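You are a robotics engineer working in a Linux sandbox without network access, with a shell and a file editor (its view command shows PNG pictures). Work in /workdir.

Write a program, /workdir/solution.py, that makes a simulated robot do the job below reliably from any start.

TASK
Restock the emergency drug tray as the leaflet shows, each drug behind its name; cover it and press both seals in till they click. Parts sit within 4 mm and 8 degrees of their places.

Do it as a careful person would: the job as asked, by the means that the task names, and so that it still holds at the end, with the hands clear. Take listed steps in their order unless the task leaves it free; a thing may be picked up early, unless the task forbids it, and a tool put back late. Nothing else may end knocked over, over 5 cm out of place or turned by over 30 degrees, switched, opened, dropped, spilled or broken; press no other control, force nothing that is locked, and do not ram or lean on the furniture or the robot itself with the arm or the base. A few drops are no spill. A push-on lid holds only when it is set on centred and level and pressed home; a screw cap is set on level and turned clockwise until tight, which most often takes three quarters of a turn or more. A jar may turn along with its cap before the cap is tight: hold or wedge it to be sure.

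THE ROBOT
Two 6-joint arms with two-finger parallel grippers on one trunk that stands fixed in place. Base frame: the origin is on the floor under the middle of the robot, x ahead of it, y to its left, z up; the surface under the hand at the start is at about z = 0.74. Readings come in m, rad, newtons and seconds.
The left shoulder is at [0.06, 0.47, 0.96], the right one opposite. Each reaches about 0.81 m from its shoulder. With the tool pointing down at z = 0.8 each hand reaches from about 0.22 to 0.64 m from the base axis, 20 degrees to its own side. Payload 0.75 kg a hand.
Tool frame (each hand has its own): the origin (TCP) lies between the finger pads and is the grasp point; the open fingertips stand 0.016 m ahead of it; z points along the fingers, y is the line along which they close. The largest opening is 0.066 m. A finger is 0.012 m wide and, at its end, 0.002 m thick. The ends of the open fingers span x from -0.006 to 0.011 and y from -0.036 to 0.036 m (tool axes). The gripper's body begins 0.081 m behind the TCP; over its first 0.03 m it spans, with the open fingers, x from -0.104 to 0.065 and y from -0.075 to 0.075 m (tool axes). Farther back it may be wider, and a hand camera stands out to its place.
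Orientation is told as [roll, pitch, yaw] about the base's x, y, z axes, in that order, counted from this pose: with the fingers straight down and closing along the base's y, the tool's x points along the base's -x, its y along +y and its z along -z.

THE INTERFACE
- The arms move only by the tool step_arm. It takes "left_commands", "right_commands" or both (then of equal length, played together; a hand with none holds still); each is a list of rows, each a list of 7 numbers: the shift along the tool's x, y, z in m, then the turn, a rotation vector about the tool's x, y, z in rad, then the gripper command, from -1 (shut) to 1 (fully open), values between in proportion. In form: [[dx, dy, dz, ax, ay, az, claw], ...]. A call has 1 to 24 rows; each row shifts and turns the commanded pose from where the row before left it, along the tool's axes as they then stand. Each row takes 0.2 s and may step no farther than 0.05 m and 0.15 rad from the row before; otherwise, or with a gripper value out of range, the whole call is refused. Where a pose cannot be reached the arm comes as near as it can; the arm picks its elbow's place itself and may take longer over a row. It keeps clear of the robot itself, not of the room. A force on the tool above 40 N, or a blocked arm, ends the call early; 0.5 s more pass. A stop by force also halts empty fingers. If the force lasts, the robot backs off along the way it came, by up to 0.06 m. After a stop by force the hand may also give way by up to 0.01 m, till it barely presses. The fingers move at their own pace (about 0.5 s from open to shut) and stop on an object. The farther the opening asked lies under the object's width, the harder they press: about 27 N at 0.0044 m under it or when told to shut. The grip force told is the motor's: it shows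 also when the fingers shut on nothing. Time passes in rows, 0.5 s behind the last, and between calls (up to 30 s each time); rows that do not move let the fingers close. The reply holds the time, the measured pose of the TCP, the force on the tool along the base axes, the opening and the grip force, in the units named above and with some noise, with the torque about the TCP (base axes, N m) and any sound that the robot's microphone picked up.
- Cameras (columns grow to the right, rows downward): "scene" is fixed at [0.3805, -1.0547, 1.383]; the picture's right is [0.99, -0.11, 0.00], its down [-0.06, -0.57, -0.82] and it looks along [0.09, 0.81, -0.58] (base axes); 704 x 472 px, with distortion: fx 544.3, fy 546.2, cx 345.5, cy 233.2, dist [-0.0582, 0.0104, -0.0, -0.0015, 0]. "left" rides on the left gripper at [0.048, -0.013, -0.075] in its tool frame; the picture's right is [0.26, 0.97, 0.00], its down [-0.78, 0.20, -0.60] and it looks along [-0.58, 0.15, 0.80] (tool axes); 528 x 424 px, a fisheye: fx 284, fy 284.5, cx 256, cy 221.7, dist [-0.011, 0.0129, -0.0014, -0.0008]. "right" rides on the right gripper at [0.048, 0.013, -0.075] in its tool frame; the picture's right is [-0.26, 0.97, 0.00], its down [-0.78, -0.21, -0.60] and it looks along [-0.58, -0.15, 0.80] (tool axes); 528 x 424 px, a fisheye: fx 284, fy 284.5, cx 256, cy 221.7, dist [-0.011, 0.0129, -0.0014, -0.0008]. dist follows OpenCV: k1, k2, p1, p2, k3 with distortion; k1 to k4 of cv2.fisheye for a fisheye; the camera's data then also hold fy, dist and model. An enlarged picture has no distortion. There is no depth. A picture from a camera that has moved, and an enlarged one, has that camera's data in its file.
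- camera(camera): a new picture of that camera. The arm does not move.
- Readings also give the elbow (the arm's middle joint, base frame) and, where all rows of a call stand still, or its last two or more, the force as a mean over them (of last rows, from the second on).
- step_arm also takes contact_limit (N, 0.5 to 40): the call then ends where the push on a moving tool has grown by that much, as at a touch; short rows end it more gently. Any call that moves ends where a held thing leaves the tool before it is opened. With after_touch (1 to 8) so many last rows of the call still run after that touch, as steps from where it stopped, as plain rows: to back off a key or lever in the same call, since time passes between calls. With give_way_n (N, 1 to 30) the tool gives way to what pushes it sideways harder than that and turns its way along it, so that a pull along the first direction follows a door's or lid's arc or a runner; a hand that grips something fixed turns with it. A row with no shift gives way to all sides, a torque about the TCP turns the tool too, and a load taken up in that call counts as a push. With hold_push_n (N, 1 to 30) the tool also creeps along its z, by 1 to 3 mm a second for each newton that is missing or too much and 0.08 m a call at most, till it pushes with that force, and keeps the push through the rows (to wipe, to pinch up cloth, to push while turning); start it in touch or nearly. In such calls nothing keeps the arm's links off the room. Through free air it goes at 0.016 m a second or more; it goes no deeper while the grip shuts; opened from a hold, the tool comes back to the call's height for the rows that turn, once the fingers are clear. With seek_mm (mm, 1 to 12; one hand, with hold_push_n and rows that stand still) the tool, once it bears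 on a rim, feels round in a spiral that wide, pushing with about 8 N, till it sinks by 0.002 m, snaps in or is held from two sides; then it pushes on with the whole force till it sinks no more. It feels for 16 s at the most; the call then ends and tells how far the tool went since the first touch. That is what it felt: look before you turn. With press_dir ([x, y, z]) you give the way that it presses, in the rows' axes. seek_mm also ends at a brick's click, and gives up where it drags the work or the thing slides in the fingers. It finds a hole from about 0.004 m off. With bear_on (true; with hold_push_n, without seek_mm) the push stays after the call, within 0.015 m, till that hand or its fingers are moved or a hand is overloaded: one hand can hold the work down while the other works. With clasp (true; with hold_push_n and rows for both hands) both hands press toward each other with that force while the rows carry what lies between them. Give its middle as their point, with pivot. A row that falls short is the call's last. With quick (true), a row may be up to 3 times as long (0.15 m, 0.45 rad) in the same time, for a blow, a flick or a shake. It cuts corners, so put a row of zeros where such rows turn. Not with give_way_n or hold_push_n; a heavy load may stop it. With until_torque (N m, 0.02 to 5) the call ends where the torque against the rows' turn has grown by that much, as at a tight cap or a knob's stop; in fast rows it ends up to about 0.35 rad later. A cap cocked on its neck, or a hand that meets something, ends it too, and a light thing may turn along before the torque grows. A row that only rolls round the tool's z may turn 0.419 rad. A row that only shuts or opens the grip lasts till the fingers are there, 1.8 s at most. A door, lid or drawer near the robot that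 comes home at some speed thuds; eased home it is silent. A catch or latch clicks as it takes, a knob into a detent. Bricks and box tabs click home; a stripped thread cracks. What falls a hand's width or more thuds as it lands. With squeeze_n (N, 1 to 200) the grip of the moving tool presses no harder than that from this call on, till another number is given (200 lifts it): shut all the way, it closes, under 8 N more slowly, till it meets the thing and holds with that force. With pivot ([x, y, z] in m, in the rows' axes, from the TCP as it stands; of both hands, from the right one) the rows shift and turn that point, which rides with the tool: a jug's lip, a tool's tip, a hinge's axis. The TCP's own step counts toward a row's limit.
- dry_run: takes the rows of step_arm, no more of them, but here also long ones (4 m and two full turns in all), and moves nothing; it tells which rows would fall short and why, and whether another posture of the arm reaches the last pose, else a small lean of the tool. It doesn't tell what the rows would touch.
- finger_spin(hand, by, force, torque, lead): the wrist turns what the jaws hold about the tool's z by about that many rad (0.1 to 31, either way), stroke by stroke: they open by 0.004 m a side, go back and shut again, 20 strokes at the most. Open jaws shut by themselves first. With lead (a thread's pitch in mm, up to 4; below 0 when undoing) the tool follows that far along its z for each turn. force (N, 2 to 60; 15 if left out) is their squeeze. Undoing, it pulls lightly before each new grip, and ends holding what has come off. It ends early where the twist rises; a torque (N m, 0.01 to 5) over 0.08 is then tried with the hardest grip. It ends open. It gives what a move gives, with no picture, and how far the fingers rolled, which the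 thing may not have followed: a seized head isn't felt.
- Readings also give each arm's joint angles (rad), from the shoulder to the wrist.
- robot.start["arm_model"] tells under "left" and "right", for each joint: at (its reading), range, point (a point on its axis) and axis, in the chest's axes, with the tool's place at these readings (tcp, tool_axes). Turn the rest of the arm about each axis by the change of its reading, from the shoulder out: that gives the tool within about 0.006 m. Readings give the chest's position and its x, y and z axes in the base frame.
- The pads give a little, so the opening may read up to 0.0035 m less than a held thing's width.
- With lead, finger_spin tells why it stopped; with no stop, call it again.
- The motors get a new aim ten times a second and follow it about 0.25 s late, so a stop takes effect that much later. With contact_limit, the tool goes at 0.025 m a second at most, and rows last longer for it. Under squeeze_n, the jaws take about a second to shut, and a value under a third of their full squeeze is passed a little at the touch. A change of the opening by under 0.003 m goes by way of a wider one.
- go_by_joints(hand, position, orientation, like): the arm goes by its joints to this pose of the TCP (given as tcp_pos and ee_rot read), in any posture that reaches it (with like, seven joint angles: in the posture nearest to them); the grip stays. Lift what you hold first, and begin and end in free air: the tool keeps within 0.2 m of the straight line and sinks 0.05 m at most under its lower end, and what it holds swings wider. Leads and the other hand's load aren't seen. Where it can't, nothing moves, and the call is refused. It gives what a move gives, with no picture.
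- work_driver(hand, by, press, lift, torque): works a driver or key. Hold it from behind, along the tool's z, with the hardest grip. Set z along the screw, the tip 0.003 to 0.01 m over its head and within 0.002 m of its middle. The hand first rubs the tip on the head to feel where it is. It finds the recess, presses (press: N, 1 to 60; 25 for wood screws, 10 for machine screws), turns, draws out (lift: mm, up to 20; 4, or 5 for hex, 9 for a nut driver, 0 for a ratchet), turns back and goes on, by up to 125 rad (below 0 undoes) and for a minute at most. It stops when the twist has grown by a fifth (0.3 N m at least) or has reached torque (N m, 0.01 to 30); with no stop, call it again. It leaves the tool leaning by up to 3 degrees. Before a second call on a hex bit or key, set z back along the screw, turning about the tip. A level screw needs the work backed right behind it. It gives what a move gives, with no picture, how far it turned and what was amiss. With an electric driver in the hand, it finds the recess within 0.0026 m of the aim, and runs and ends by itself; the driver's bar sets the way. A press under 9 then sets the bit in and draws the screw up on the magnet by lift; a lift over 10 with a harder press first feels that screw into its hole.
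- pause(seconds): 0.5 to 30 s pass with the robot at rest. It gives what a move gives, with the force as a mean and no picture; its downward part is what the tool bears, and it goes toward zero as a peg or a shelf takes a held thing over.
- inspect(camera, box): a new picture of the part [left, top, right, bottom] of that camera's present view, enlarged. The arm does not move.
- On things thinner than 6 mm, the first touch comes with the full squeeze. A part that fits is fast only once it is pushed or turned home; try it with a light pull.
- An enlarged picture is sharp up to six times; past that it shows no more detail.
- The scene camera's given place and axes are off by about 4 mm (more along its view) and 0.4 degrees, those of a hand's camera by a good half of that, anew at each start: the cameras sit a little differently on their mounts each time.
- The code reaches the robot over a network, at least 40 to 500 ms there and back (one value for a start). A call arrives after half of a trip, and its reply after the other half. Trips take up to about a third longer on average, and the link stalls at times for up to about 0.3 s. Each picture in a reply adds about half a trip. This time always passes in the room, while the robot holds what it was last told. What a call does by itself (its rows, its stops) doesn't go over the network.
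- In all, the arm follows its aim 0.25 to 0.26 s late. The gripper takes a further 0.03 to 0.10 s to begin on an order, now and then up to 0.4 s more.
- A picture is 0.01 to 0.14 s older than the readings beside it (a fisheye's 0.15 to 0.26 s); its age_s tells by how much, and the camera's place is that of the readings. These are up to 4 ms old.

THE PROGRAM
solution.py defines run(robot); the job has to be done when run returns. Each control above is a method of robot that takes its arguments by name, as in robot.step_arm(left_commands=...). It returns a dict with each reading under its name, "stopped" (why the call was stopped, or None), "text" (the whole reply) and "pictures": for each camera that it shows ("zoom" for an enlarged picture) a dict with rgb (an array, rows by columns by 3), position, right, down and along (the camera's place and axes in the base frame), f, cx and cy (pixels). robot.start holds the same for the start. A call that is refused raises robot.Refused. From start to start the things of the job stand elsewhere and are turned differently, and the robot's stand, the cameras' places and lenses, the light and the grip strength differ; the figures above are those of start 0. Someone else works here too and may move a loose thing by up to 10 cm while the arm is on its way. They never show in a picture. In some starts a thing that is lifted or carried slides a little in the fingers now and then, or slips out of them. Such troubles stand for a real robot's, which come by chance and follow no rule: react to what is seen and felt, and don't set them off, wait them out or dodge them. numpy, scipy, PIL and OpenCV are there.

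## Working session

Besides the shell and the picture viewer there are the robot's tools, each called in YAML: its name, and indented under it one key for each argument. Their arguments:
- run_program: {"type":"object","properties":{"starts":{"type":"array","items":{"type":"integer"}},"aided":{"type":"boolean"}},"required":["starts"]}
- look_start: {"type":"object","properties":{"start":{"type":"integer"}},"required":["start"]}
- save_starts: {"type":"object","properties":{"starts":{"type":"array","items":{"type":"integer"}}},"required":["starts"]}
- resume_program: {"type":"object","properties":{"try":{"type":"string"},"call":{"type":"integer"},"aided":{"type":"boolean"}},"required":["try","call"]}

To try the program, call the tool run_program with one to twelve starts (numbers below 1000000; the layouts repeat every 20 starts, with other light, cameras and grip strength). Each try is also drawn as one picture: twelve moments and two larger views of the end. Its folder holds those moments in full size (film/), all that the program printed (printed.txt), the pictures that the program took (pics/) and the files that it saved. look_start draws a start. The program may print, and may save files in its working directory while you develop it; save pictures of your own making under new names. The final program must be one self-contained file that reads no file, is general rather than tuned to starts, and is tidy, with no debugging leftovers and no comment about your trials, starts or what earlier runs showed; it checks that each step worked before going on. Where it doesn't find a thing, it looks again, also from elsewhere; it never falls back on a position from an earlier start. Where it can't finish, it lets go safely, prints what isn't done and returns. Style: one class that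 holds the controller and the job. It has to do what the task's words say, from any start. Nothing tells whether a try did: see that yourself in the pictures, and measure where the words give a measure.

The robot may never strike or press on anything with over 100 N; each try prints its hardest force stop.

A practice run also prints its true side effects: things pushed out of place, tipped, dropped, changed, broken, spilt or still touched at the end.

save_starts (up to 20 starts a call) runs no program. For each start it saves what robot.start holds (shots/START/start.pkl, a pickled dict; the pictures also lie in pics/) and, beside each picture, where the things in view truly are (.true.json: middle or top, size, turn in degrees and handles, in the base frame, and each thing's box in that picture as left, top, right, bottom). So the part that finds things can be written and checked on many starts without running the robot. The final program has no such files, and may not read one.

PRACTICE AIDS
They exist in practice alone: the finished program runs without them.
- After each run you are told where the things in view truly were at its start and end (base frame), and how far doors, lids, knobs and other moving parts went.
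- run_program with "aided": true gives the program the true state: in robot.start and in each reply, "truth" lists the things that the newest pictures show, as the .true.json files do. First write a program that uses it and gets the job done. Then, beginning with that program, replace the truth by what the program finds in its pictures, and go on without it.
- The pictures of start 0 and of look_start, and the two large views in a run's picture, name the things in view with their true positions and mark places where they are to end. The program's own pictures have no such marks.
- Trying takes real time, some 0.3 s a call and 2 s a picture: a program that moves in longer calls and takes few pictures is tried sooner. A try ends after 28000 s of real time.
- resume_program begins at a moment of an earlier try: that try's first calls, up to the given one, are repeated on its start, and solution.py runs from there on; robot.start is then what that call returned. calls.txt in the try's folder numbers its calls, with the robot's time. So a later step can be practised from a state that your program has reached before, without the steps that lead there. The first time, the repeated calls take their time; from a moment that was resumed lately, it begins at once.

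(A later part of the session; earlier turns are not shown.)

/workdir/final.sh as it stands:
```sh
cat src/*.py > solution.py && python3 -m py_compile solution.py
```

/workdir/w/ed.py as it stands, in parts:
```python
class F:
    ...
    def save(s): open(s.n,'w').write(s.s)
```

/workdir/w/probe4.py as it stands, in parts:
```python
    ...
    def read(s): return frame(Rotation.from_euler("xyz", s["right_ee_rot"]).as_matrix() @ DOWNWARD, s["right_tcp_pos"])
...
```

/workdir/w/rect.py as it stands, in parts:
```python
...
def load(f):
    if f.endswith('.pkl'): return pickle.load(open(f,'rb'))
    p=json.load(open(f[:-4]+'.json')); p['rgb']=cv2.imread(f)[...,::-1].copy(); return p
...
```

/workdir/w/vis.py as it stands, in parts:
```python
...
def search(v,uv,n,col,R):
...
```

run_program:
  starts: [20,117,80,100,114]

```text
start 20: the program ran to its end; ended at 1237 s after 792 calls; force stops 0; side effects: none; picture: runs/056_start20/film.png
truly, at the start (base frame, m): emergency drug tray middle [0.503, -0.254, 0.757], turned -98.0 degrees; adrenaline vial middle [0.383, -0.026, 0.772], turned -115.0 degrees; adrenaline vial middle [0.328, 0.028, 0.772], turned -78.0 degrees; adrenaline vial middle [0.438, 0.082, 0.772], turned -91.0 degrees; atropine vial middle [0.383, 0.136, 0.772], turned -104.0 degrees; atropine vial middle [0.438, -0.026, 0.772], turned -67.0 degrees; atropine vial middle [0.328, 0.136, 0.772], turned -80.0 degrees; naloxone vial middle [0.383, 0.082, 0.772], turned -93.0 degrees; naloxone vial middle [0.438, 0.028, 0.772], turned -106.0 degrees; amiodarone vial middle [0.328, -0.026, 0.772], turned -69.0 degrees; amiodarone vial middle [0.438, 0.136, 0.772], turned -82.0 degrees; lidocaine vial middle [0.328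, 0.082, 0.772], turned -95.0 degrees; lidocaine vial middle [0.383, 0.028, 0.772], turned -108.0 degrees; glucose vial middle [0.503, 0.127, 0.782], turned -98.0 degrees; calcium carton middle [0.573, 0.125, 0.779], turned -85.0 degrees; glucose vial middle [0.503, 0.052, 0.782], turned -78.0 degrees
truly, at the end (base frame, m): emergency drug tray middle [0.503, -0.254, 0.757], turned -98.0 degrees; adrenaline vial middle [0.456, -0.183, 0.78], turned -103.0 degrees; adrenaline vial middle [0.462, -0.141, 0.78], turned -86.0 degrees; adrenaline vial middle [0.45, -0.226, 0.78], turned -79.0 degrees; atropine vial middle [0.433, -0.349, 0.78], turned -102.0 degrees; atropine vial middle [0.445, -0.266, 0.78], turned -64.0 degrees; atropine vial middle [0.44, -0.308, 0.78], turned -78.0 degrees; naloxone vial middle [0.513, -0.149, 0.78], turned -111.0 degrees; naloxone vial middle [0.509, -0.19, 0.78], turned -105.0 degrees; amiodarone vial middle [0.502, -0.231, 0.78], turned -66.0 degrees; amiodarone vial middle [0.496, -0.273, 0.78], turned -70.0 degrees; lidocaine vial middle [0.491, -0.316, 0.78], turned -102.0 degrees; lidocaine vial middle [0.484, -0.357, 0.78], turned -105.0 degrees; glucose vial middle [0.565, -0.227, 0.79], turned -105.0 degrees; calcium carton middle [0.555, -0.294, 0.787], turned -98.0 degrees; glucose vial middle [0.573, -0.164, 0.79], turned -96.0 degrees
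| l n1 Y10 | l Y8 | r n1 Y8 | l Y8 | l Y9 | r n2 Y9 | l Y9 | l n-1 n-1 n-0 n-1 Y11 | r Y9 | real Y8
| real Y8
The tray is stocked, covered and sealed.

start 117: the program ran to its end; ended at 1293 s after 743 calls; force stops 0; side effects: none; picture: runs/056_start117/film.png
truly, at the start (base frame, m): emergency drug tray middle [0.502, -0.243, 0.757], turned -95.0 degrees; adrenaline vial middle [0.383, -0.026, 0.772], turned -115.0 degrees; adrenaline vial middle [0.328, 0.028, 0.772], turned -78.0 degrees; adrenaline vial middle [0.438, 0.082, 0.772], turned -91.0 degrees; atropine vial middle [0.383, 0.136, 0.772], turned -104.0 degrees; atropine vial middle [0.438, -0.026, 0.772], turned -67.0 degrees; atropine vial middle [0.328, 0.136, 0.772], turned -80.0 degrees; naloxone vial middle [0.383, 0.082, 0.772], turned -93.0 degrees; naloxone vial middle [0.438, 0.028, 0.772], turned -106.0 degrees; amiodarone vial middle [0.328, -0.026, 0.772], turned -69.0 degrees; amiodarone vial middle [0.438, 0.136, 0.772], turned -82.0 degrees; lidocaine vial middle [0.328, 0.082, 0.772], turned -95.0 degrees; lidocaine vial middle [0.383, 0.028, 0.772], turned -108.0 degrees; glucose vial middle [0.503, 0.127, 0.782], turned -98.0 degrees; calcium carton middle [0.573, 0.125, 0.779], turned -85.0 degrees; glucose vial middle [0.503, 0.052, 0.782], turned -78.0 degrees
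truly, at the end (base frame, m): emergency drug tray middle [0.502, -0.243, 0.757], turned -95.0 degrees; adrenaline vial middle [0.451, -0.176, 0.78], turned -100.0 degrees; adrenaline vial middle [0.456, -0.134, 0.78], turned -83.0 degrees; adrenaline vial middle [0.447, -0.217, 0.78], turned -76.0 degrees; atropine vial middle [0.438, -0.343, 0.78], turned -113.0 degrees; atropine vial middle [0.444, -0.259, 0.78], turned -61.0 degrees; atropine vial middle [0.44, -0.302, 0.78], turned -75.0 degrees; naloxone vial middle [0.504, -0.181, 0.78], turned -98.0 degrees; naloxone vial middle [0.507, -0.138, 0.78], turned -121.0 degrees; amiodarone vial middle [0.499, -0.221, 0.78], turned -64.0 degrees; amiodarone vial middle [0.496, -0.263, 0.78], turned -68.0 degrees; lidocaine vial middle [0.492, -0.305, 0.78], turned -100.0 degrees; lidocaine vial middle [0.489, -0.347, 0.78], turned -103.0 degrees; glucose vial middle [0.561, -0.214, 0.79], turned -102.0 degrees; calcium carton middle [0.556, -0.282, 0.787], turned -95.0 degrees; glucose vial middle [0.566, -0.15, 0.79], turned -93.0 degrees
| l n1 Y11 | l n1 n0 n0 Y8 | r n3 n1 n1 n1 n1 n1 n3 ASTRAY | real Y10
Trouble: the fingers did not close on the seal
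| real | real Y8 Y11
The tray is stocked, covered and sealed.

start 80: the program ran to its end; ended at 1113 s after 727 calls; force stops 0; side effects: none; picture: runs/056_start80/film.png
truly, at the start (base frame, m): emergency drug tray middle [0.504, -0.254, 0.757], turned -98.0 degrees; adrenaline vial middle [0.383, -0.026, 0.772], turned -115.0 degrees; adrenaline vial middle [0.328, 0.028, 0.772], turned -78.0 degrees; adrenaline vial middle [0.438, 0.082, 0.772], turned -91.0 degrees; atropine vial middle [0.383, 0.136, 0.772], turned -104.0 degrees; atropine vial middle [0.438, -0.026, 0.772], turned -67.0 degrees; atropine vial middle [0.328, 0.136, 0.772], turned -80.0 degrees; naloxone vial middle [0.383, 0.082, 0.772], turned -93.0 degrees; naloxone vial middle [0.438, 0.028, 0.772], turned -106.0 degrees; amiodarone vial middle [0.328, -0.026, 0.772], turned -69.0 degrees; amiodarone vial middle [0.438, 0.136, 0.772], turned -82.0 degrees; lidocaine vial middle [0.328, 0.082, 0.772], turned -95.0 degrees; lidocaine vial middle [0.383, 0.028, 0.772], turned -108.0 degrees; glucose vial middle [0.503, 0.127, 0.782], turned -98.0 degrees; calcium carton middle [0.573, 0.125, 0.779], turned -85.0 degrees; glucose vial middle [0.503, 0.052, 0.782], turned -78.0 degrees
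truly, at the end (base frame, m): emergency drug tray middle [0.503, -0.254, 0.757], turned -98.0 degrees; adrenaline vial middle [0.456, -0.183, 0.78], turned -102.0 degrees; adrenaline vial middle [0.462, -0.141, 0.78], turned -89.0 degrees; adrenaline vial middle [0.451, -0.224, 0.78], turned -78.0 degrees; atropine vial middle [0.434, -0.349, 0.78], turned -86.0 degrees; atropine vial middle [0.445, -0.266, 0.78], turned -64.0 degrees; atropine vial middle [0.439, -0.307, 0.78], turned -78.0 degrees; naloxone vial middle [0.508, -0.191, 0.78], turned -140.0 degrees; naloxone vial middle [0.514, -0.149, 0.78], turned -118.0 degrees; amiodarone vial middle [0.502, -0.232, 0.78], turned -77.0 degrees; amiodarone vial middle [0.496, -0.273, 0.78], turned -81.0 degrees; lidocaine vial middle [0.491, -0.315, 0.78], turned -102.0 degrees; lidocaine vial middle [0.485, -0.357, 0.78], turned -105.0 degrees; glucose vial middle [0.563, -0.228, 0.79], turned -105.0 degrees; calcium carton middle [0.554, -0.295, 0.787], turned -98.0 degrees; glucose vial middle [0.573, -0.165, 0.79], turned -97.0 degrees
Trouble: the seal slipped out of the fingers
| l Y7 | l Y10 | l Y8 | l Y10 | r Y11 | l Y10 | l Y11 | r Y8 | real Y9
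| real Y10
The tray is stocked, covered and sealed.

start 100: the program ran to its end; ended at 1108 s after 727 calls; force stops 0; side effects: none; picture: runs/056_start100/film.png
truly, at the start (base frame, m): emergency drug tray middle [0.503, -0.254, 0.757], turned -98.0 degrees; adrenaline vial middle [0.383, -0.026, 0.772], turned -115.0 degrees; adrenaline vial middle [0.328, 0.028, 0.772], turned -78.0 degrees; adrenaline vial middle [0.438, 0.082, 0.772], turned -91.0 degrees; atropine vial middle [0.383, 0.136, 0.772], turned -104.0 degrees; atropine vial middle [0.438, -0.026, 0.772], turned -67.0 degrees; atropine vial middle [0.328, 0.136, 0.772], turned -80.0 degrees; naloxone vial middle [0.383, 0.082, 0.772], turned -93.0 degrees; naloxone vial middle [0.438, 0.028, 0.772], turned -106.0 degrees; amiodarone vial middle [0.328, -0.026, 0.772], turned -69.0 degrees; amiodarone vial middle [0.438, 0.136, 0.772], turned -82.0 degrees; lidocaine vial middle [0.328, 0.082, 0.772], turned -95.0 degrees; lidocaine vial middle [0.383, 0.028, 0.772], turned -108.0 degrees; glucose vial middle [0.503, 0.127, 0.782], turned -98.0 degrees; calcium carton middle [0.573, 0.125, 0.779], turned -85.0 degrees; glucose vial middle [0.503, 0.052, 0.782], turned -78.0 degrees
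truly, at the end (base frame, m): emergency drug tray middle [0.503, -0.254, 0.757], turned -98.0 degrees; adrenaline vial middle [0.462, -0.142, 0.78], turned -123.0 degrees; adrenaline vial middle [0.456, -0.183, 0.78], turned -75.0 degrees; adrenaline vial middle [0.45, -0.226, 0.78], turned -79.0 degrees; atropine vial middle [0.433, -0.35, 0.78], turned -102.0 degrees; atropine vial middle [0.445, -0.266, 0.78], turned -64.0 degrees; atropine vial middle [0.438, -0.308, 0.78], turned -77.0 degrees; naloxone vial middle [0.513, -0.149, 0.78], turned -111.0 degrees; naloxone vial middle [0.507, -0.191, 0.78], turned -83.0 degrees; amiodarone vial middle [0.502, -0.232, 0.78], turned -66.0 degrees; amiodarone vial middle [0.496, -0.274, 0.78], turned -80.0 degrees; lidocaine vial middle [0.49, -0.315, 0.78], turned -102.0 degrees; lidocaine vial middle [0.485, -0.356, 0.78], turned -105.0 degrees; glucose vial middle [0.563, -0.228, 0.79], turned -106.0 degrees; calcium carton middle [0.555, -0.294, 0.787], turned -98.0 degrees; glucose vial middle [0.573, -0.164, 0.79], turned -95.0 degrees
| l Y11 | l Y8 | r Y11 | l Y9 | l Y9 | r Y7 | l Y10 | l Y7 | r Y8 | real Y11
| real Y10
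The tray is stocked, covered and sealed.

start 114: the program ran to its end; ended at 1225 s after 773 calls; force stops 0; side effects: none; picture: runs/056_start114/film.png
truly, at the start (base frame, m): emergency drug tray middle [0.503, -0.275, 0.757], turned -90.0 degrees; adrenaline vial middle [0.383, -0.026, 0.772], turned -115.0 degrees; adrenaline vial middle [0.328, 0.028, 0.772], turned -78.0 degrees; adrenaline vial middle [0.438, 0.082, 0.772], turned -91.0 degrees; atropine vial middle [0.383, 0.136, 0.772], turned -104.0 degrees; atropine vial middle [0.438, -0.026, 0.772], turned -67.0 degrees; atropine vial middle [0.328, 0.136, 0.772], turned -80.0 degrees; naloxone vial middle [0.383, 0.082, 0.772], turned -93.0 degrees; naloxone vial middle [0.438, 0.028, 0.772], turned -106.0 degrees; amiodarone vial middle [0.328, -0.026, 0.772], turned -69.0 degrees; amiodarone vial middle [0.438, 0.136, 0.772], turned -82.0 degrees; lidocaine vial middle [0.328, 0.082, 0.772], turned -95.0 degrees; lidocaine vial middle [0.383, 0.028, 0.772], turned -108.0 degrees; glucose vial middle [0.503, 0.127, 0.782], turned -98.0 degrees; calcium carton middle [0.573, 0.125, 0.779], turned -85.0 degrees; glucose vial middle [0.503, 0.052, 0.782], turned -78.0 degrees
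truly, at the end (base frame, m): emergency drug tray middle [0.503, -0.275, 0.757], turned -90.0 degrees; adrenaline vial middle [0.448, -0.17, 0.78], turned -115.0 degrees; adrenaline vial middle [0.448, -0.212, 0.78], turned -69.0 degrees; adrenaline vial middle [0.447, -0.255, 0.78], turned -71.0 degrees; atropine vial middle [0.447, -0.38, 0.78], turned -104.0 degrees; atropine vial middle [0.447, -0.297, 0.78], turned -57.0 degrees; atropine vial middle [0.447, -0.338, 0.78], turned -81.0 degrees; naloxone vial middle [0.499, -0.171, 0.78], turned -104.0 degrees; naloxone vial middle [0.499, -0.213, 0.78], turned -106.0 degrees; amiodarone vial middle [0.499, -0.254, 0.78], turned -59.0 degrees; amiodarone vial middle [0.5, -0.295, 0.78], turned -73.0 degrees; lidocaine vial middle [0.499, -0.339, 0.78], turned -95.0 degrees; lidocaine vial middle [0.499, -0.38, 0.78], turned -99.0 degrees; glucose vial middle [0.56, -0.241, 0.79], turned -98.0 degrees; calcium carton middle [0.56, -0.31, 0.787], turned -91.0 degrees; glucose vial middle [0.56, -0.178, 0.79], turned -98.0 degrees
| r Y8 | r Y9 | r Y9 | r n2 n3 n1 n1 n2 n1 n2 | r Y10 | r Y10 | r Y9 | r Y10 | r Y8 | real Y10
| real Y10
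The tray is stocked, covered and sealed.
```

```bash
cd /workdir; sh final.sh; grep -n -B7 -A16 TROUBLE runs/056_start80/out.txt | cut -c1-200; python3 - <<'E'
import pickle,re
log=pickle.load(open('runs/056_start80/log.pkl','rb'))
c=int(re.search(r'\[\s*(\d+) t\d+ v\d+\] TROUBLE',open('runs/056_start80/out.txt').read()).group(1))
for l in log:
    if c-5<=l['call']<=c: print(l['call'],l['t'],l['left_opening'],l['right_opening'],l['left_finger_force'],l['right_finger_force'],l['stopped'])
E
```

```text
241-[503 t767 v82]   glide [-0.3 -1.4 -0.1] F [-3.5, 8.4, 3.4]
242-[504 t768 v82]   glide [-0.2 -1.5  0.2] F [-3.8, 6.3, 4.4]
243-[508 t774 v83] survey seal[564, -28, 767] seal[495, -28, 767]
244-[514 t785 v84]   home [2.1 1.6 2.5] [0.9 0.3 2.4]
245-[515 t786 v84]   glide [1.3 1.2 1. ] F [0.3, -1.2, 2.2]
246-[516 t788 v84] seize right seal [493.6 -25.9 770.7] tilt 0.38 head 0.35 gap 15.4 moved [ 0.   0.3 -0.4]
247-[517 t790 v84] NOTE stopped in row 6 (right hand): the held thing left the tool; the commanded pose is now the measured one ['stopped in row 6 (right hand): the held thing left the tool; the comma
248:[517 t790 v84] TROUBLE the seal slipped out of the fingers | work fetch pick go play
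249-[522 t798 v85] survey seal[564, -28, 767] seal[496, -28, 767]
250-[527 t806 v86]   home [ 1.2 -1.9  1.1] [-0.5  0.1 -0.5]
251-[528 t807 v86]   glide [-1.1 -0.2 -0.2] F [-5.0, 7.7, 4.6]
252-[529 t809 v86] seize left seal [494.2 -25.7 770. ] tilt 0.82 head -0.35 gap 15.2 moved [ 1.  -1.2  0.6]
253-[534 t816 v87]   load 1 66 0.97 [-0.2  0.2 -0.8] [-0.1  0.3 -0. ]
254-[538 t822 v88]   load 1 53 0.78 [ 0.   0.2 -0.6] [-1.2  0.3 -0. ]
255-[539 t824 v88]   home [-0.5 -0.3  0.8]
256-[540 t825 v88]   glide [ 0.1 -1.6  2.5] F [-2.3, 5.1, 3.5]
257-[541 t826 v88]   glide [-0.  -1.2  2.3] F [-3.7, 6.1, 3.7]
258-[545 t831 v89] survey seal[564, -29, 767] seal[495, -29, 766]
259-[550 t840 v90]   home [-0.9 -1.4  0.9] [0.9 1.  0. ]
260-[551 t841 v90]   glide [0.7 0.8 1.1] F [-4.2, 7.6, 4.0]
261-[552 t843 v90] seize left seal [492.4 -26.3 770.2] tilt 0.83 head -0.35 gap 15.0 moved [-0.5 -1.4 -0.7]
262-[557 t850 v91]   load 1 65 0.98 [-0.   0.6 -1. ] [ 0.4  0.1 -0. ]
263-[560 t854 v92]   load 1 54 0.79 [-0.   0.1 -0.6] [-1.   0.2 -0. ]
264-[561 t856 v92]   home [0.1 0.3 0.1]
512 781.8 0.0659 0.0291 0.1 0.2 None
513 783.6 0.0659 0.0291 0.1 0.0 None
514 785.4 0.0659 0.0291 0.0 0.1 None
515 786.5 0.0659 0.0291 0.0 0.1 None
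516 788.3 0.0659 0.0154 0.0 8.9 None
517 790.3 0.0659 0.0 0.0 25.7 stopped in row 6 (right hand): the held thing left the tool; the commanded pose is now the measured one
```

```bash
cd /workdir; sh final.sh; cp solution.py w/final_057.py; python3 -m py_compile solution.py && head -12 solution.py; tail -5 solution.py; wc -l solution.py; awk 'length>130' solution.py | wc -l; grep -n "open(\|pickle\|truth\|print(" solution.py
```

```text
"""Restock the emergency drug tray, cover it and seal it.

The hands' cameras find each thing by fitting its outline to the edges in a picture. The tray's print also
serves to learn where the hands truly are, since the joints' readings are some degrees off. The drugs go
into their pockets in the leaflet's order; one that no hand can take there in one go is first stood on bare
table. Then the cover goes on, and each seal is put into its lug and pressed until it clicks. After a trouble
the robot looks over the tray and the table again and goes on from there.
"""
from collections import Counter
from itertools import product
from operator import itemgetter
from types import SimpleNamespace as Record
        print(f"Not done: {steps}." if steps else "The tray is stocked, covered and sealed.")


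def run(robot):
    Restocker(robot).run()
1718 solution.py
0
1701:            print("Trouble:", trouble)
1714:        print(f"Not done: {steps}." if steps else "The tray is stocked, covered and sealed.")
```

run_program:
  starts: [125,126,127,128,129,130,131,132,133,134,135,140]

```text
start 125: the program ran to its end; ended at 810 s after 502 calls; force stops 0; side effects: none; picture: runs/057_start125/film.png
truly, at the start (base frame, m): emergency drug tray middle [0.447, -0.264, 0.757], turned -76.0 degrees; adrenaline vial middle [0.383, -0.026, 0.772], turned -115.0 degrees; adrenaline vial middle [0.328, 0.028, 0.772], turned -78.0 degrees; adrenaline vial middle [0.438, 0.082, 0.772], turned -91.0 degrees; atropine vial middle [0.383, 0.136, 0.772], turned -104.0 degrees; atropine vial middle [0.438, -0.026, 0.772], turned -67.0 degrees; atropine vial middle [0.328, 0.136, 0.772], turned -80.0 degrees; naloxone vial middle [0.383, 0.082, 0.772], turned -93.0 degrees; naloxone vial middle [0.438, 0.028, 0.772], turned -106.0 degrees; amiodarone vial middle [0.328, -0.026, 0.772], turned -69.0 degrees; amiodarone vial middle [0.438, 0.136, 0.772], turned -82.0 degrees; lidocaine vial middle [0.328, 0.082, 0.772], turned -95.0 degrees; lidocaine vial middle [0.383, 0.028, 0.772], turned -108.0 degrees; glucose vial middle [0.503, 0.127, 0.782], turned -98.0 degrees; calcium carton middle [0.573, 0.125, 0.779], turned -85.0 degrees; glucose vial middle [0.503, 0.052, 0.782], turned -78.0 degrees
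truly, at the end (base frame, m): emergency drug tray middle [0.447, -0.264, 0.757], turned -76.0 degrees; adrenaline vial middle [0.367, -0.177, 0.78], turned -102.0 degrees; adrenaline vial middle [0.378, -0.218, 0.78], turned -54.0 degrees; adrenaline vial middle [0.388, -0.259, 0.78], turned -67.0 degrees; atropine vial middle [0.419, -0.381, 0.78], turned -90.0 degrees; atropine vial middle [0.399, -0.299, 0.78], turned -42.0 degrees; atropine vial middle [0.408, -0.34, 0.78], turned -65.0 degrees; naloxone vial middle [0.428, -0.205, 0.78], turned -80.0 degrees; naloxone vial middle [0.417, -0.165, 0.78], turned -112.0 degrees; amiodarone vial middle [0.438, -0.246, 0.78], turned -56.0 degrees; amiodarone vial middle [0.449, -0.286, 0.78], turned -59.0 degrees; lidocaine vial middle [0.458, -0.327, 0.78], turned -81.0 degrees; lidocaine vial middle [0.469, -0.368, 0.78], turned -84.0 degrees; glucose vial middle [0.494, -0.218, 0.79], turned -84.0 degrees; calcium carton middle [0.511, -0.284, 0.787], turned -76.0 degrees; glucose vial middle [0.477, -0.157, 0.79], turned -64.0 degrees
The tray is stocked, covered and sealed.

start 126: the program ran to its end; ended at 846 s after 510 calls; force stops 0; side effects: none; picture: runs/057_start126/film.png
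truly, at the start (base frame, m): emergency drug tray middle [0.46, -0.252, 0.757], turned -90.0 degrees; adrenaline vial middle [0.383, -0.026, 0.772], turned -115.0 degrees; adrenaline vial middle [0.328, 0.028, 0.772], turned -78.0 degrees; adrenaline vial middle [0.438, 0.082, 0.772], turned -91.0 degrees; atropine vial middle [0.383, 0.136, 0.772], turned -104.0 degrees; atropine vial middle [0.438, -0.026, 0.772], turned -67.0 degrees; atropine vial middle [0.328, 0.136, 0.772], turned -80.0 degrees; naloxone vial middle [0.383, 0.082, 0.772], turned -93.0 degrees; naloxone vial middle [0.438, 0.028, 0.772], turned -106.0 degrees; amiodarone vial middle [0.328, -0.026, 0.772], turned -69.0 degrees; amiodarone vial middle [0.438, 0.136, 0.772], turned -82.0 degrees; lidocaine vial middle [0.328, 0.082, 0.772], turned -95.0 degrees; lidocaine vial middle [0.383, 0.028, 0.772], turned -108.0 degrees; glucose vial middle [0.503, 0.127, 0.782], turned -98.0 degrees; calcium carton middle [0.573, 0.125, 0.779], turned -85.0 degrees; glucose vial middle [0.503, 0.052, 0.782], turned -78.0 degrees
truly, at the end (base frame, m): emergency drug tray middle [0.46, -0.252, 0.757], turned -90.0 degrees; adrenaline vial middle [0.405, -0.188, 0.78], turned -95.0 degrees; adrenaline vial middle [0.404, -0.146, 0.78], turned -78.0 degrees; adrenaline vial middle [0.404, -0.231, 0.78], turned -71.0 degrees; atropine vial middle [0.404, -0.356, 0.78], turned -104.0 degrees; atropine vial middle [0.405, -0.272, 0.78], turned -47.0 degrees; atropine vial middle [0.405, -0.315, 0.78], turned -80.0 degrees; naloxone vial middle [0.456, -0.189, 0.78], turned -124.0 degrees; naloxone vial middle [0.456, -0.146, 0.78], turned -107.0 degrees; amiodarone vial middle [0.456, -0.23, 0.78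], turned -60.0 degrees; amiodarone vial middle [0.457, -0.272, 0.78], turned -74.0 degrees; lidocaine vial middle [0.457, -0.315, 0.78], turned -95.0 degrees; lidocaine vial middle [0.456, -0.357, 0.78], turned -97.0 degrees; glucose vial middle [0.517, -0.218, 0.79], turned -99.0 degrees; calcium carton middle [0.517, -0.285, 0.787], turned -90.0 degrees; glucose vial middle [0.517, -0.155, 0.79], turned -69.0 degrees
The tray is stocked, covered and sealed.

start 127: the program ran to its end; ended at 862 s after 513 calls; force stops 0; side effects: none; picture: runs/057_start127/film.png
truly, at the start (base frame, m): emergency drug tray middle [0.464, -0.252, 0.757], turned -88.0 degrees; adrenaline vial middle [0.383, -0.026, 0.772], turned -115.0 degrees; adrenaline vial middle [0.328, 0.028, 0.772], turned -78.0 degrees; adrenaline vial middle [0.438, 0.082, 0.772], turned -91.0 degrees; atropine vial middle [0.383, 0.136, 0.772], turned -104.0 degrees; atropine vial middle [0.438, -0.026, 0.772], turned -67.0 degrees; atropine vial middle [0.328, 0.136, 0.772], turned -80.0 degrees; naloxone vial middle [0.383, 0.082, 0.772], turned -93.0 degrees; naloxone vial middle [0.438, 0.028, 0.772], turned -106.0 degrees; amiodarone vial middle [0.328, -0.026, 0.772], turned -69.0 degrees; amiodarone vial middle [0.438, 0.136, 0.772], turned -82.0 degrees; lidocaine vial middle [0.328, 0.082, 0.772], turned -95.0 degrees; lidocaine vial middle [0.383, 0.028, 0.772], turned -108.0 degrees; glucose vial middle [0.503, 0.127, 0.782], turned -98.0 degrees; calcium carton middle [0.573, 0.125, 0.779], turned -85.0 degrees; glucose vial middle [0.503, 0.052, 0.782], turned -78.0 degrees
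truly, at the end (base frame, m): emergency drug tray middle [0.464, -0.252, 0.757], turned -88.0 degrees; adrenaline vial middle [0.405, -0.149, 0.78], turned -113.0 degrees; adrenaline vial middle [0.406, -0.191, 0.78], turned -65.0 degrees; adrenaline vial middle [0.408, -0.233, 0.78], turned -68.0 degrees; atropine vial middle [0.412, -0.358, 0.78], turned -102.0 degrees; atropine vial middle [0.409, -0.275, 0.78], turned -54.0 degrees; atropine vial middle [0.41, -0.317, 0.78], turned -77.0 degrees; naloxone vial middle [0.458, -0.189, 0.78], turned -119.0 degrees; naloxone vial middle [0.457, -0.148, 0.78], turned -123.0 degrees; amiodarone vial middle [0.459, -0.231, 0.78], turned -67.0 degrees; amiodarone vial middle [0.46, -0.274, 0.78], turned -79.0 degrees; lidocaine vial middle [0.462, -0.316, 0.78], turned -92.0 degrees; lidocaine vial middle [0.464, -0.357, 0.78], turned -95.0 degrees; glucose vial middle [0.52, -0.216, 0.79], turned -95.0 degrees; calcium carton middle [0.522, -0.284, 0.787], turned -88.0 degrees; glucose vial middle [0.518, -0.153, 0.79], turned -65.0 degrees
The tray is stocked, covered and sealed.

start 128: the program ran to its end; ended at 943 s after 519 calls; force stops 0; side effects: none; picture: runs/057_start128/film.png
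truly, at the start (base frame, m): emergency drug tray middle [0.451, -0.27, 0.757], turned -92.0 degrees; adrenaline vial middle [0.383, -0.026, 0.772], turned -115.0 degrees; adrenaline vial middle [0.328, 0.028, 0.772], turned -78.0 degrees; adrenaline vial middle [0.438, 0.082, 0.772], turned -91.0 degrees; atropine vial middle [0.383, 0.136, 0.772], turned -104.0 degrees; atropine vial middle [0.438, -0.026, 0.772], turned -67.0 degrees; atropine vial middle [0.328, 0.136, 0.772], turned -80.0 degrees; naloxone vial middle [0.383, 0.082, 0.772], turned -93.0 degrees; naloxone vial middle [0.438, 0.028, 0.772], turned -106.0 degrees; amiodarone vial middle [0.328, -0.026, 0.772], turned -69.0 degrees; amiodarone vial middle [0.438, 0.136, 0.772], turned -82.0 degrees; lidocaine vial middle [0.328, 0.082, 0.772], turned -95.0 degrees; lidocaine vial middle [0.383, 0.028, 0.772], turned -108.0 degrees; glucose vial middle [0.503, 0.127, 0.782], turned -98.0 degrees; calcium carton middle [0.573, 0.125, 0.779], turned -85.0 degrees; glucose vial middle [0.503, 0.052, 0.782], turned -78.0 degrees
truly, at the end (base frame, m): emergency drug tray middle [0.451, -0.27, 0.757], turned -92.0 degrees; adrenaline vial middle [0.398, -0.204, 0.78], turned -97.0 degrees; adrenaline vial middle [0.399, -0.162, 0.78], turned -83.0 degrees; adrenaline vial middle [0.396, -0.246, 0.78], turned -73.0 degrees; atropine vial middle [0.391, -0.372, 0.78], turned -110.0 degrees; atropine vial middle [0.394, -0.288, 0.78], turned -49.0 degrees; atropine vial middle [0.392, -0.33, 0.78], turned -72.0 degrees; naloxone vial middle [0.45, -0.206, 0.78], turned -96.0 degrees; naloxone vial middle [0.451, -0.164, 0.78], turned -119.0 degrees; amiodarone vial middle [0.448, -0.247, 0.78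], turned -57.0 degrees; amiodarone vial middle [0.447, -0.29, 0.78], turned -75.0 degrees; lidocaine vial middle [0.445, -0.332, 0.78], turned -97.0 degrees; lidocaine vial middle [0.443, -0.373, 0.78], turned -100.0 degrees; glucose vial middle [0.509, -0.238, 0.79], turned -100.0 degrees; calcium carton middle [0.506, -0.305, 0.787], turned -93.0 degrees; glucose vial middle [0.512, -0.174, 0.79], turned -71.0 degrees
The tray is stocked, covered and sealed.

start 129: the program ran to its end; ended at 737 s after 496 calls; force stops 0; side effects: none; picture: runs/057_start129/film.png
truly, at the start (base frame, m): emergency drug tray middle [0.453, -0.245, 0.757], turned -92.0 degrees; adrenaline vial middle [0.383, -0.026, 0.772], turned -115.0 degrees; adrenaline vial middle [0.328, 0.028, 0.772], turned -78.0 degrees; adrenaline vial middle [0.438, 0.082, 0.772], turned -91.0 degrees; atropine vial middle [0.383, 0.136, 0.772], turned -104.0 degrees; atropine vial middle [0.438, -0.026, 0.772], turned -67.0 degrees; atropine vial middle [0.328, 0.136, 0.772], turned -80.0 degrees; naloxone vial middle [0.383, 0.082, 0.772], turned -93.0 degrees; naloxone vial middle [0.438, 0.028, 0.772], turned -106.0 degrees; amiodarone vial middle [0.328, -0.026, 0.772], turned -69.0 degrees; amiodarone vial middle [0.438, 0.136, 0.772], turned -82.0 degrees; lidocaine vial middle [0.328, 0.082, 0.772], turned -95.0 degrees; lidocaine vial middle [0.383, 0.028, 0.772], turned -108.0 degrees; glucose vial middle [0.503, 0.127, 0.782], turned -98.0 degrees; calcium carton middle [0.573, 0.125, 0.779], turned -85.0 degrees; glucose vial middle [0.503, 0.052, 0.782], turned -78.0 degrees
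truly, at the end (base frame, m): emergency drug tray middle [0.452, -0.245, 0.757], turned -92.0 degrees; adrenaline vial middle [0.398, -0.18, 0.78], turned -98.0 degrees; adrenaline vial middle [0.4, -0.138, 0.78], turned -81.0 degrees; adrenaline vial middle [0.396, -0.222, 0.78], turned -63.0 degrees; atropine vial middle [0.393, -0.347, 0.78], turned -95.0 degrees; atropine vial middle [0.395, -0.264, 0.78], turned -59.0 degrees; atropine vial middle [0.395, -0.306, 0.78], turned -73.0 degrees; naloxone vial middle [0.453, -0.14, 0.78], turned -106.0 degrees; naloxone vial middle [0.45, -0.181, 0.78], turned -108.0 degrees; amiodarone vial middle [0.448, -0.223, 0.78], turned -61.0 degrees; amiodarone vial middle [0.447, -0.265, 0.78], turned -75.0 degrees; lidocaine vial middle [0.446, -0.307, 0.78], turned -92.0 degrees; lidocaine vial middle [0.445, -0.349, 0.78], turned -90.0 degrees; glucose vial middle [0.51, -0.212, 0.79], turned -99.0 degrees; calcium carton middle [0.508, -0.28, 0.787], turned -92.0 degrees; glucose vial middle [0.512, -0.15, 0.79], turned -71.0 degrees
The tray is stocked, covered and sealed.

start 130: the program ran to its end; ended at 824 s after 507 calls; force stops 0; side effects: none; picture: runs/057_start130/film.png
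truly, at the start (base frame, m): emergency drug tray middle [0.487, -0.281, 0.757], turned -88.0 degrees; adrenaline vial middle [0.383, -0.026, 0.772], turned -115.0 degrees; adrenaline vial middle [0.328, 0.028, 0.772], turned -78.0 degrees; adrenaline vial middle [0.438, 0.082, 0.772], turned -91.0 degrees; atropine vial middle [0.383, 0.136, 0.772], turned -104.0 degrees; atropine vial middle [0.438, -0.026, 0.772], turned -67.0 degrees; atropine vial middle [0.328, 0.136, 0.772], turned -80.0 degrees; naloxone vial middle [0.383, 0.082, 0.772], turned -93.0 degrees; naloxone vial middle [0.438, 0.028, 0.772], turned -106.0 degrees; amiodarone vial middle [0.328, -0.026, 0.772], turned -69.0 degrees; amiodarone vial middle [0.438, 0.136, 0.772], turned -82.0 degrees; lidocaine vial middle [0.328, 0.082, 0.772], turned -95.0 degrees; lidocaine vial middle [0.383, 0.028, 0.772], turned -108.0 degrees; glucose vial middle [0.503, 0.127, 0.782], turned -98.0 degrees; calcium carton middle [0.573, 0.125, 0.779], turned -85.0 degrees; glucose vial middle [0.503, 0.052, 0.782], turned -78.0 degrees
truly, at the end (base frame, m): emergency drug tray middle [0.487, -0.281, 0.757], turned -88.0 degrees; adrenaline vial middle [0.429, -0.178, 0.78], turned -113.0 degrees; adrenaline vial middle [0.43, -0.22, 0.78], turned -66.0 degrees; adrenaline vial middle [0.431, -0.262, 0.78], turned -85.0 degrees; atropine vial middle [0.436, -0.387, 0.78], turned -103.0 degrees; atropine vial middle [0.432, -0.304, 0.78], turned -54.0 degrees; atropine vial middle [0.434, -0.346, 0.78], turned -79.0 degrees; naloxone vial middle [0.482, -0.219, 0.78], turned -92.0 degrees; naloxone vial middle [0.48, -0.177, 0.78], turned -104.0 degrees; amiodarone vial middle [0.483, -0.261, 0.78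], turned -67.0 degrees; amiodarone vial middle [0.485, -0.303, 0.78], turned -71.0 degrees; lidocaine vial middle [0.486, -0.345, 0.78], turned -93.0 degrees; lidocaine vial middle [0.487, -0.385, 0.78], turned -96.0 degrees; glucose vial middle [0.544, -0.246, 0.79], turned -95.0 degrees; calcium carton middle [0.545, -0.313, 0.787], turned -89.0 degrees; glucose vial middle [0.541, -0.182, 0.79], turned -76.0 degrees
The tray is stocked, covered and sealed.

start 131: the program ran to its end; ended at 865 s after 541 calls; force stops 0; side effects: none; picture: runs/057_start131/film.png
truly, at the start (base frame, m): emergency drug tray middle [0.502, -0.247, 0.757], turned -89.0 degrees; adrenaline vial middle [0.383, -0.026, 0.772], turned -115.0 degrees; adrenaline vial middle [0.328, 0.028, 0.772], turned -78.0 degrees; adrenaline vial middle [0.438, 0.082, 0.772], turned -91.0 degrees; atropine vial middle [0.383, 0.136, 0.772], turned -104.0 degrees; atropine vial middle [0.438, -0.026, 0.772], turned -67.0 degrees; atropine vial middle [0.328, 0.136, 0.772], turned -80.0 degrees; naloxone vial middle [0.383, 0.082, 0.772], turned -93.0 degrees; naloxone vial middle [0.438, 0.028, 0.772], turned -106.0 degrees; amiodarone vial middle [0.328, -0.026, 0.772], turned -69.0 degrees; amiodarone vial middle [0.438, 0.136, 0.772], turned -82.0 degrees; lidocaine vial middle [0.328, 0.082, 0.772], turned -95.0 degrees; lidocaine vial middle [0.383, 0.028, 0.772], turned -108.0 degrees; glucose vial middle [0.503, 0.127, 0.782], turned -98.0 degrees; calcium carton middle [0.573, 0.125, 0.779], turned -85.0 degrees; glucose vial middle [0.503, 0.052, 0.782], turned -78.0 degrees
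truly, at the end (base frame, m): emergency drug tray middle [0.502, -0.247, 0.757], turned -89.0 degrees; adrenaline vial middle [0.445, -0.183, 0.78], turned -94.0 degrees; adrenaline vial middle [0.445, -0.141, 0.78], turned -76.0 degrees; adrenaline vial middle [0.445, -0.226, 0.78], turned -81.0 degrees; atropine vial middle [0.448, -0.351, 0.78], turned -102.0 degrees; atropine vial middle [0.446, -0.267, 0.78], turned -55.0 degrees; atropine vial middle [0.447, -0.309, 0.78], turned -79.0 degrees; naloxone vial middle [0.498, -0.183, 0.78], turned -132.0 degrees; naloxone vial middle [0.496, -0.141, 0.78], turned -105.0 degrees; amiodarone vial middle [0.498, -0.225, 0.78], turned -68.0 degrees; amiodarone vial middle [0.498, -0.267, 0.78], turned -71.0 degrees; lidocaine vial middle [0.499, -0.309, 0.78], turned -93.0 degrees; lidocaine vial middle [0.499, -0.351, 0.78], turned -95.0 degrees; glucose vial middle [0.558, -0.211, 0.79], turned -98.0 degrees; calcium carton middle [0.559, -0.28, 0.787], turned -90.0 degrees; glucose vial middle [0.557, -0.148, 0.79], turned -87.0 degrees
The tray is stocked, covered and sealed.

start 132: the program ran to its end; ended at 931 s after 511 calls; force stops 0; side effects: none; picture: runs/057_start132/film.png
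truly, at the start (base frame, m): emergency drug tray middle [0.472, -0.243, 0.757], turned -90.0 degrees; adrenaline vial middle [0.385, -0.035, 0.772], turned -114.0 degrees; adrenaline vial middle [0.33, 0.018, 0.772], turned -77.0 degrees; adrenaline vial middle [0.439, 0.074, 0.772], turned -90.0 degrees; atropine vial middle [0.383, 0.127, 0.772], turned -103.0 degrees; atropine vial middle [0.44, -0.034, 0.772], turned -66.0 degrees; atropine vial middle [0.328, 0.126, 0.772], turned -79.0 degrees; naloxone vial middle [0.384, 0.073, 0.772], turned -92.0 degrees; naloxone vial middle [0.44, 0.02, 0.772], turned -105.0 degrees; amiodarone vial middle [0.33, -0.036, 0.772], turned -68.0 degrees; amiodarone vial middle [0.438, 0.128, 0.772], turned -81.0 degrees; lidocaine vial middle [0.329, 0.072, 0.772], turned -94.0 degrees; lidocaine vial middle [0.385, 0.019, 0.772], turned -107.0 degrees; glucose vial middle [0.503, 0.12, 0.782], turned -97.0 degrees; calcium carton middle [0.573, 0.118, 0.779], turned -84.0 degrees; glucose vial middle [0.504, 0.045, 0.782], turned -77.0 degrees
truly, at the end (base frame, m): emergency drug tray middle [0.472, -0.243, 0.757], turned -90.0 degrees; adrenaline vial middle [0.416, -0.138, 0.78], turned -115.0 degrees; adrenaline vial middle [0.416, -0.181, 0.78], turned -68.0 degrees; adrenaline vial middle [0.416, -0.221, 0.78], turned -70.0 degrees; atropine vial middle [0.417, -0.347, 0.78], turned -104.0 degrees; atropine vial middle [0.416, -0.263, 0.78], turned -53.0 degrees; atropine vial middle [0.417, -0.305, 0.78], turned -69.0 degrees; naloxone vial middle [0.467, -0.179, 0.78], turned -93.0 degrees; naloxone vial middle [0.468, -0.137, 0.78], turned -105.0 degrees; amiodarone vial middle [0.468, -0.221, 0.78],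 turned -69.0 degrees; amiodarone vial middle [0.468, -0.263, 0.78], turned -95.0 degrees; lidocaine vial middle [0.468, -0.305, 0.78], turned -94.0 degrees; lidocaine vial middle [0.468, -0.347, 0.78], turned -98.0 degrees; glucose vial middle [0.529, -0.208, 0.79], turned -98.0 degrees; calcium carton middle [0.529, -0.277, 0.787], turned -90.0 degrees; glucose vial middle [0.527, -0.145, 0.79], turned -77.0 degrees
Trouble: the glucose slipped out of the fingers
The tray is stocked, covered and sealed.

start 133: the program ran to its end; ended at 807 s after 508 calls; force stops 0; side effects: none; picture: runs/057_start133/film.png
truly, at the start (base frame, m): emergency drug tray middle [0.463, -0.279, 0.757], turned -87.0 degrees; adrenaline vial middle [0.383, -0.026, 0.772], turned -115.0 degrees; adrenaline vial middle [0.328, 0.028, 0.772], turned -78.0 degrees; adrenaline vial middle [0.438, 0.082, 0.772], turned -91.0 degrees; atropine vial middle [0.383, 0.136, 0.772], turned -104.0 degrees; atropine vial middle [0.438, -0.026, 0.772], turned -67.0 degrees; atropine vial middle [0.328, 0.136, 0.772], turned -80.0 degrees; naloxone vial middle [0.383, 0.082, 0.772], turned -93.0 degrees; naloxone vial middle [0.438, 0.028, 0.772], turned -106.0 degrees; amiodarone vial middle [0.328, -0.026, 0.772], turned -69.0 degrees; amiodarone vial middle [0.438, 0.136, 0.772], turned -82.0 degrees; lidocaine vial middle [0.328, 0.082, 0.772], turned -95.0 degrees; lidocaine vial middle [0.383, 0.028, 0.772], turned -108.0 degrees; glucose vial middle [0.503, 0.127, 0.782], turned -98.0 degrees; calcium carton middle [0.573, 0.125, 0.779], turned -85.0 degrees; glucose vial middle [0.503, 0.052, 0.782], turned -78.0 degrees
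truly, at the end (base frame, m): emergency drug tray middle [0.463, -0.279, 0.757], turned -87.0 degrees; adrenaline vial middle [0.401, -0.178, 0.78], turned -113.0 degrees; adrenaline vial middle [0.403, -0.22, 0.78], turned -66.0 degrees; adrenaline vial middle [0.406, -0.262, 0.78], turned -58.0 degrees; atropine vial middle [0.413, -0.386, 0.78], turned -101.0 degrees; atropine vial middle [0.409, -0.304, 0.78], turned -48.0 degrees; atropine vial middle [0.41, -0.344, 0.78], turned -77.0 degrees; naloxone vial middle [0.452, -0.174, 0.78], turned -101.0 degrees; naloxone vial middle [0.455, -0.217, 0.78], turned -103.0 degrees; amiodarone vial middle [0.457, -0.258, 0.78], turned -67.0 degrees; amiodarone vial middle [0.46, -0.301, 0.78], turned -60.0 degrees; lidocaine vial middle [0.462, -0.341, 0.78], turned -92.0 degrees; lidocaine vial middle [0.465, -0.384, 0.78], turned -84.0 degrees; glucose vial middle [0.517, -0.243, 0.79], turned -95.0 degrees; calcium carton middle [0.521, -0.309, 0.787], turned -87.0 degrees; glucose vial middle [0.514, -0.178, 0.79], turned -75.0 degrees
The tray is stocked, covered and sealed.

start 134: the program ran to its end; ended at 905 s after 496 calls; force stops 0; side effects: none; picture: runs/057_start134/film.png
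truly, at the start (base frame, m): emergency drug tray middle [0.503, -0.275, 0.757], turned -90.0 degrees; adrenaline vial middle [0.383, -0.026, 0.772], turned -115.0 degrees; adrenaline vial middle [0.328, 0.028, 0.772], turned -78.0 degrees; adrenaline vial middle [0.438, 0.082, 0.772], turned -91.0 degrees; atropine vial middle [0.383, 0.136, 0.772], turned -104.0 degrees; atropine vial middle [0.438, -0.026, 0.772], turned -67.0 degrees; atropine vial middle [0.328, 0.136, 0.772], turned -80.0 degrees; naloxone vial middle [0.383, 0.082, 0.772], turned -93.0 degrees; naloxone vial middle [0.438, 0.028, 0.772], turned -106.0 degrees; amiodarone vial middle [0.328, -0.026, 0.772], turned -69.0 degrees; amiodarone vial middle [0.438, 0.136, 0.772], turned -82.0 degrees; lidocaine vial middle [0.328, 0.082, 0.772], turned -95.0 degrees; lidocaine vial middle [0.383, 0.028, 0.772], turned -108.0 degrees; glucose vial middle [0.503, 0.127, 0.782], turned -98.0 degrees; calcium carton middle [0.573, 0.125, 0.779], turned -85.0 degrees; glucose vial middle [0.503, 0.052, 0.782], turned -78.0 degrees
truly, at the end (base frame, m): emergency drug tray middle [0.503, -0.275, 0.757], turned -90.0 degrees; adrenaline vial middle [0.448, -0.17, 0.78], turned -115.0 degrees; adrenaline vial middle [0.447, -0.212, 0.78], turned -68.0 degrees; adrenaline vial middle [0.447, -0.255, 0.78], turned -74.0 degrees; atropine vial middle [0.446, -0.38, 0.78], turned -107.0 degrees; atropine vial middle [0.447, -0.297, 0.78], turned -57.0 degrees; atropine vial middle [0.447, -0.339, 0.78], turned -70.0 degrees; naloxone vial middle [0.498, -0.17, 0.78], turned -103.0 degrees; naloxone vial middle [0.499, -0.213, 0.78], turned -106.0 degrees; amiodarone vial middle [0.499, -0.255, 0.78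], turned -56.0 degrees; amiodarone vial middle [0.498, -0.296, 0.78], turned -63.0 degrees; lidocaine vial middle [0.498, -0.338, 0.78], turned -95.0 degrees; lidocaine vial middle [0.498, -0.381, 0.78], turned -98.0 degrees; glucose vial middle [0.56, -0.242, 0.79], turned -98.0 degrees; calcium carton middle [0.56, -0.309, 0.787], turned -91.0 degrees; glucose vial middle [0.559, -0.178, 0.79], turned -78.0 degrees
The tray is stocked, covered and sealed.

start 135: the program ran to its end; ended at 794 s after 507 calls; force stops 0; side effects: none; picture: runs/057_start135/film.png
truly, at the start (base frame, m): emergency drug tray middle [0.442, -0.251, 0.757], turned -90.0 degrees; adrenaline vial middle [0.383, -0.026, 0.772], turned -115.0 degrees; adrenaline vial middle [0.328, 0.028, 0.772], turned -78.0 degrees; adrenaline vial middle [0.438, 0.082, 0.772], turned -91.0 degrees; atropine vial middle [0.383, 0.136, 0.772], turned -104.0 degrees; atropine vial middle [0.438, -0.026, 0.772], turned -67.0 degrees; atropine vial middle [0.328, 0.136, 0.772], turned -80.0 degrees; naloxone vial middle [0.383, 0.082, 0.772], turned -93.0 degrees; naloxone vial middle [0.438, 0.028, 0.772], turned -106.0 degrees; amiodarone vial middle [0.328, -0.026, 0.772], turned -69.0 degrees; amiodarone vial middle [0.438, 0.136, 0.772], turned -82.0 degrees; lidocaine vial middle [0.328, 0.082, 0.772], turned -95.0 degrees; lidocaine vial middle [0.383, 0.028, 0.772], turned -108.0 degrees; glucose vial middle [0.503, 0.127, 0.782], turned -98.0 degrees; calcium carton middle [0.573, 0.125, 0.779], turned -85.0 degrees; glucose vial middle [0.503, 0.052, 0.782], turned -78.0 degrees
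truly, at the end (base frame, m): emergency drug tray middle [0.442, -0.251, 0.757], turned -90.0 degrees; adrenaline vial middle [0.386, -0.146, 0.78], turned -114.0 degrees; adrenaline vial middle [0.386, -0.189, 0.78], turned -67.0 degrees; adrenaline vial middle [0.386, -0.231, 0.78], turned -61.0 degrees; atropine vial middle [0.386, -0.357, 0.78], turned -103.0 degrees; atropine vial middle [0.387, -0.272, 0.78], turned -56.0 degrees; atropine vial middle [0.387, -0.314, 0.78], turned -69.0 degrees; naloxone vial middle [0.438, -0.189, 0.78], turned -93.0 degrees; naloxone vial middle [0.438, -0.146, 0.78], turned -115.0 degrees; amiodarone vial middle [0.437, -0.231, 0.78], turned -69.0 degrees; amiodarone vial middle [0.439, -0.272, 0.78], turned -82.0 degrees; lidocaine vial middle [0.438, -0.315, 0.78], turned -94.0 degrees; lidocaine vial middle [0.438, -0.357, 0.78], turned -107.0 degrees; glucose vial middle [0.5, -0.217, 0.79], turned -97.0 degrees; calcium carton middle [0.498, -0.285, 0.787], turned -90.0 degrees; glucose vial middle [0.498, -0.154, 0.79], turned -67.0 degrees
The tray is stocked, covered and sealed.

start 140: the program ran to its end; ended at 863 s after 507 calls; force stops 0; side effects: none; picture: runs/057_start140/film.png
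truly, at the start (base frame, m): emergency drug tray middle [0.503, -0.254, 0.757], turned -98.0 degrees; adrenaline vial middle [0.383, -0.026, 0.772], turned -115.0 degrees; adrenaline vial middle [0.328, 0.028, 0.772], turned -78.0 degrees; adrenaline vial middle [0.438, 0.082, 0.772], turned -91.0 degrees; atropine vial middle [0.383, 0.136, 0.772], turned -104.0 degrees; atropine vial middle [0.438, -0.026, 0.772], turned -67.0 degrees; atropine vial middle [0.328, 0.136, 0.772], turned -80.0 degrees; naloxone vial middle [0.383, 0.082, 0.772], turned -93.0 degrees; naloxone vial middle [0.438, 0.028, 0.772], turned -106.0 degrees; amiodarone vial middle [0.328, -0.026, 0.772], turned -69.0 degrees; amiodarone vial middle [0.438, 0.136, 0.772], turned -82.0 degrees; lidocaine vial middle [0.328, 0.082, 0.772], turned -95.0 degrees; lidocaine vial middle [0.383, 0.028, 0.772], turned -108.0 degrees; glucose vial middle [0.503, 0.127, 0.782], turned -98.0 degrees; calcium carton middle [0.573, 0.125, 0.779], turned -85.0 degrees; glucose vial middle [0.503, 0.052, 0.782], turned -78.0 degrees
truly, at the end (base frame, m): emergency drug tray middle [0.503, -0.254, 0.757], turned -98.0 degrees; adrenaline vial middle [0.456, -0.183, 0.78], turned -103.0 degrees; adrenaline vial middle [0.462, -0.142, 0.78], turned -87.0 degrees; adrenaline vial middle [0.451, -0.224, 0.78], turned -78.0 degrees; atropine vial middle [0.433, -0.35, 0.78], turned -113.0 degrees; atropine vial middle [0.444, -0.266, 0.78], turned -64.0 degrees; atropine vial middle [0.44, -0.308, 0.78], turned -78.0 degrees; naloxone vial middle [0.508, -0.191, 0.78], turned -101.0 degrees; naloxone vial middle [0.513, -0.149, 0.78], turned -124.0 degrees; amiodarone vial middle [0.502, -0.231, 0.78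], turned -66.0 degrees; amiodarone vial middle [0.496, -0.273, 0.78], turned -80.0 degrees; lidocaine vial middle [0.491, -0.316, 0.78], turned -102.0 degrees; lidocaine vial middle [0.485, -0.357, 0.78], turned -95.0 degrees; glucose vial middle [0.564, -0.228, 0.79], turned -106.0 degrees; calcium carton middle [0.556, -0.294, 0.787], turned -98.0 degrees; glucose vial middle [0.572, -0.164, 0.79], turned -96.0 degrees
The tray is stocked, covered and sealed.
```

```bash
cd /workdir; cat > w/ends2.py <<'E'
import sys,glob,re
from PIL import Image, ImageDraw
import numpy as np
run=sys.argv[1]; starts=[int(s) for s in sys.argv[2:]]
tiles=[]; S=262
for s in starts:
    pics=sorted(glob.glob(f'runs/{run}_start{s}/pics/*_zoom.png'),key=lambda p:int(re.search(r'/(\d+)_zoom',p).group(1)))
    im=np.array(Image.open(f'runs/{run}_start{s}/film.png').convert('RGB'))
    t=Image.new('RGB',(S*3,S)); t.paste(Image.fromarray(im[440:600,1040:1200]).resize((S,S),Image.LANCZOS),(0,0))
    for k,p in enumerate((pics[-6],pics[-1])): t.paste(Image.open(p).convert('RGB').resize((S,S),Image.LANCZOS),(S*(k+1),0))
    ImageDraw.Draw(t).text((4,4),str(s),fill=(255,0,0)); tiles.append(t)
w,h=tiles[0].size; cols=2
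M=Image.new('RGB',(w*cols,h*((len(tiles)+cols-1)//cols)))
for i,t in enumerate(tiles): M.paste(t,((i%cols)*w,(i//cols)*h))
M.save('w/a.png')
E
python3 w/ends2.py 057 125 126 127 128 129 130 131 132 133 134 135 140
```

```text
(no output)
```

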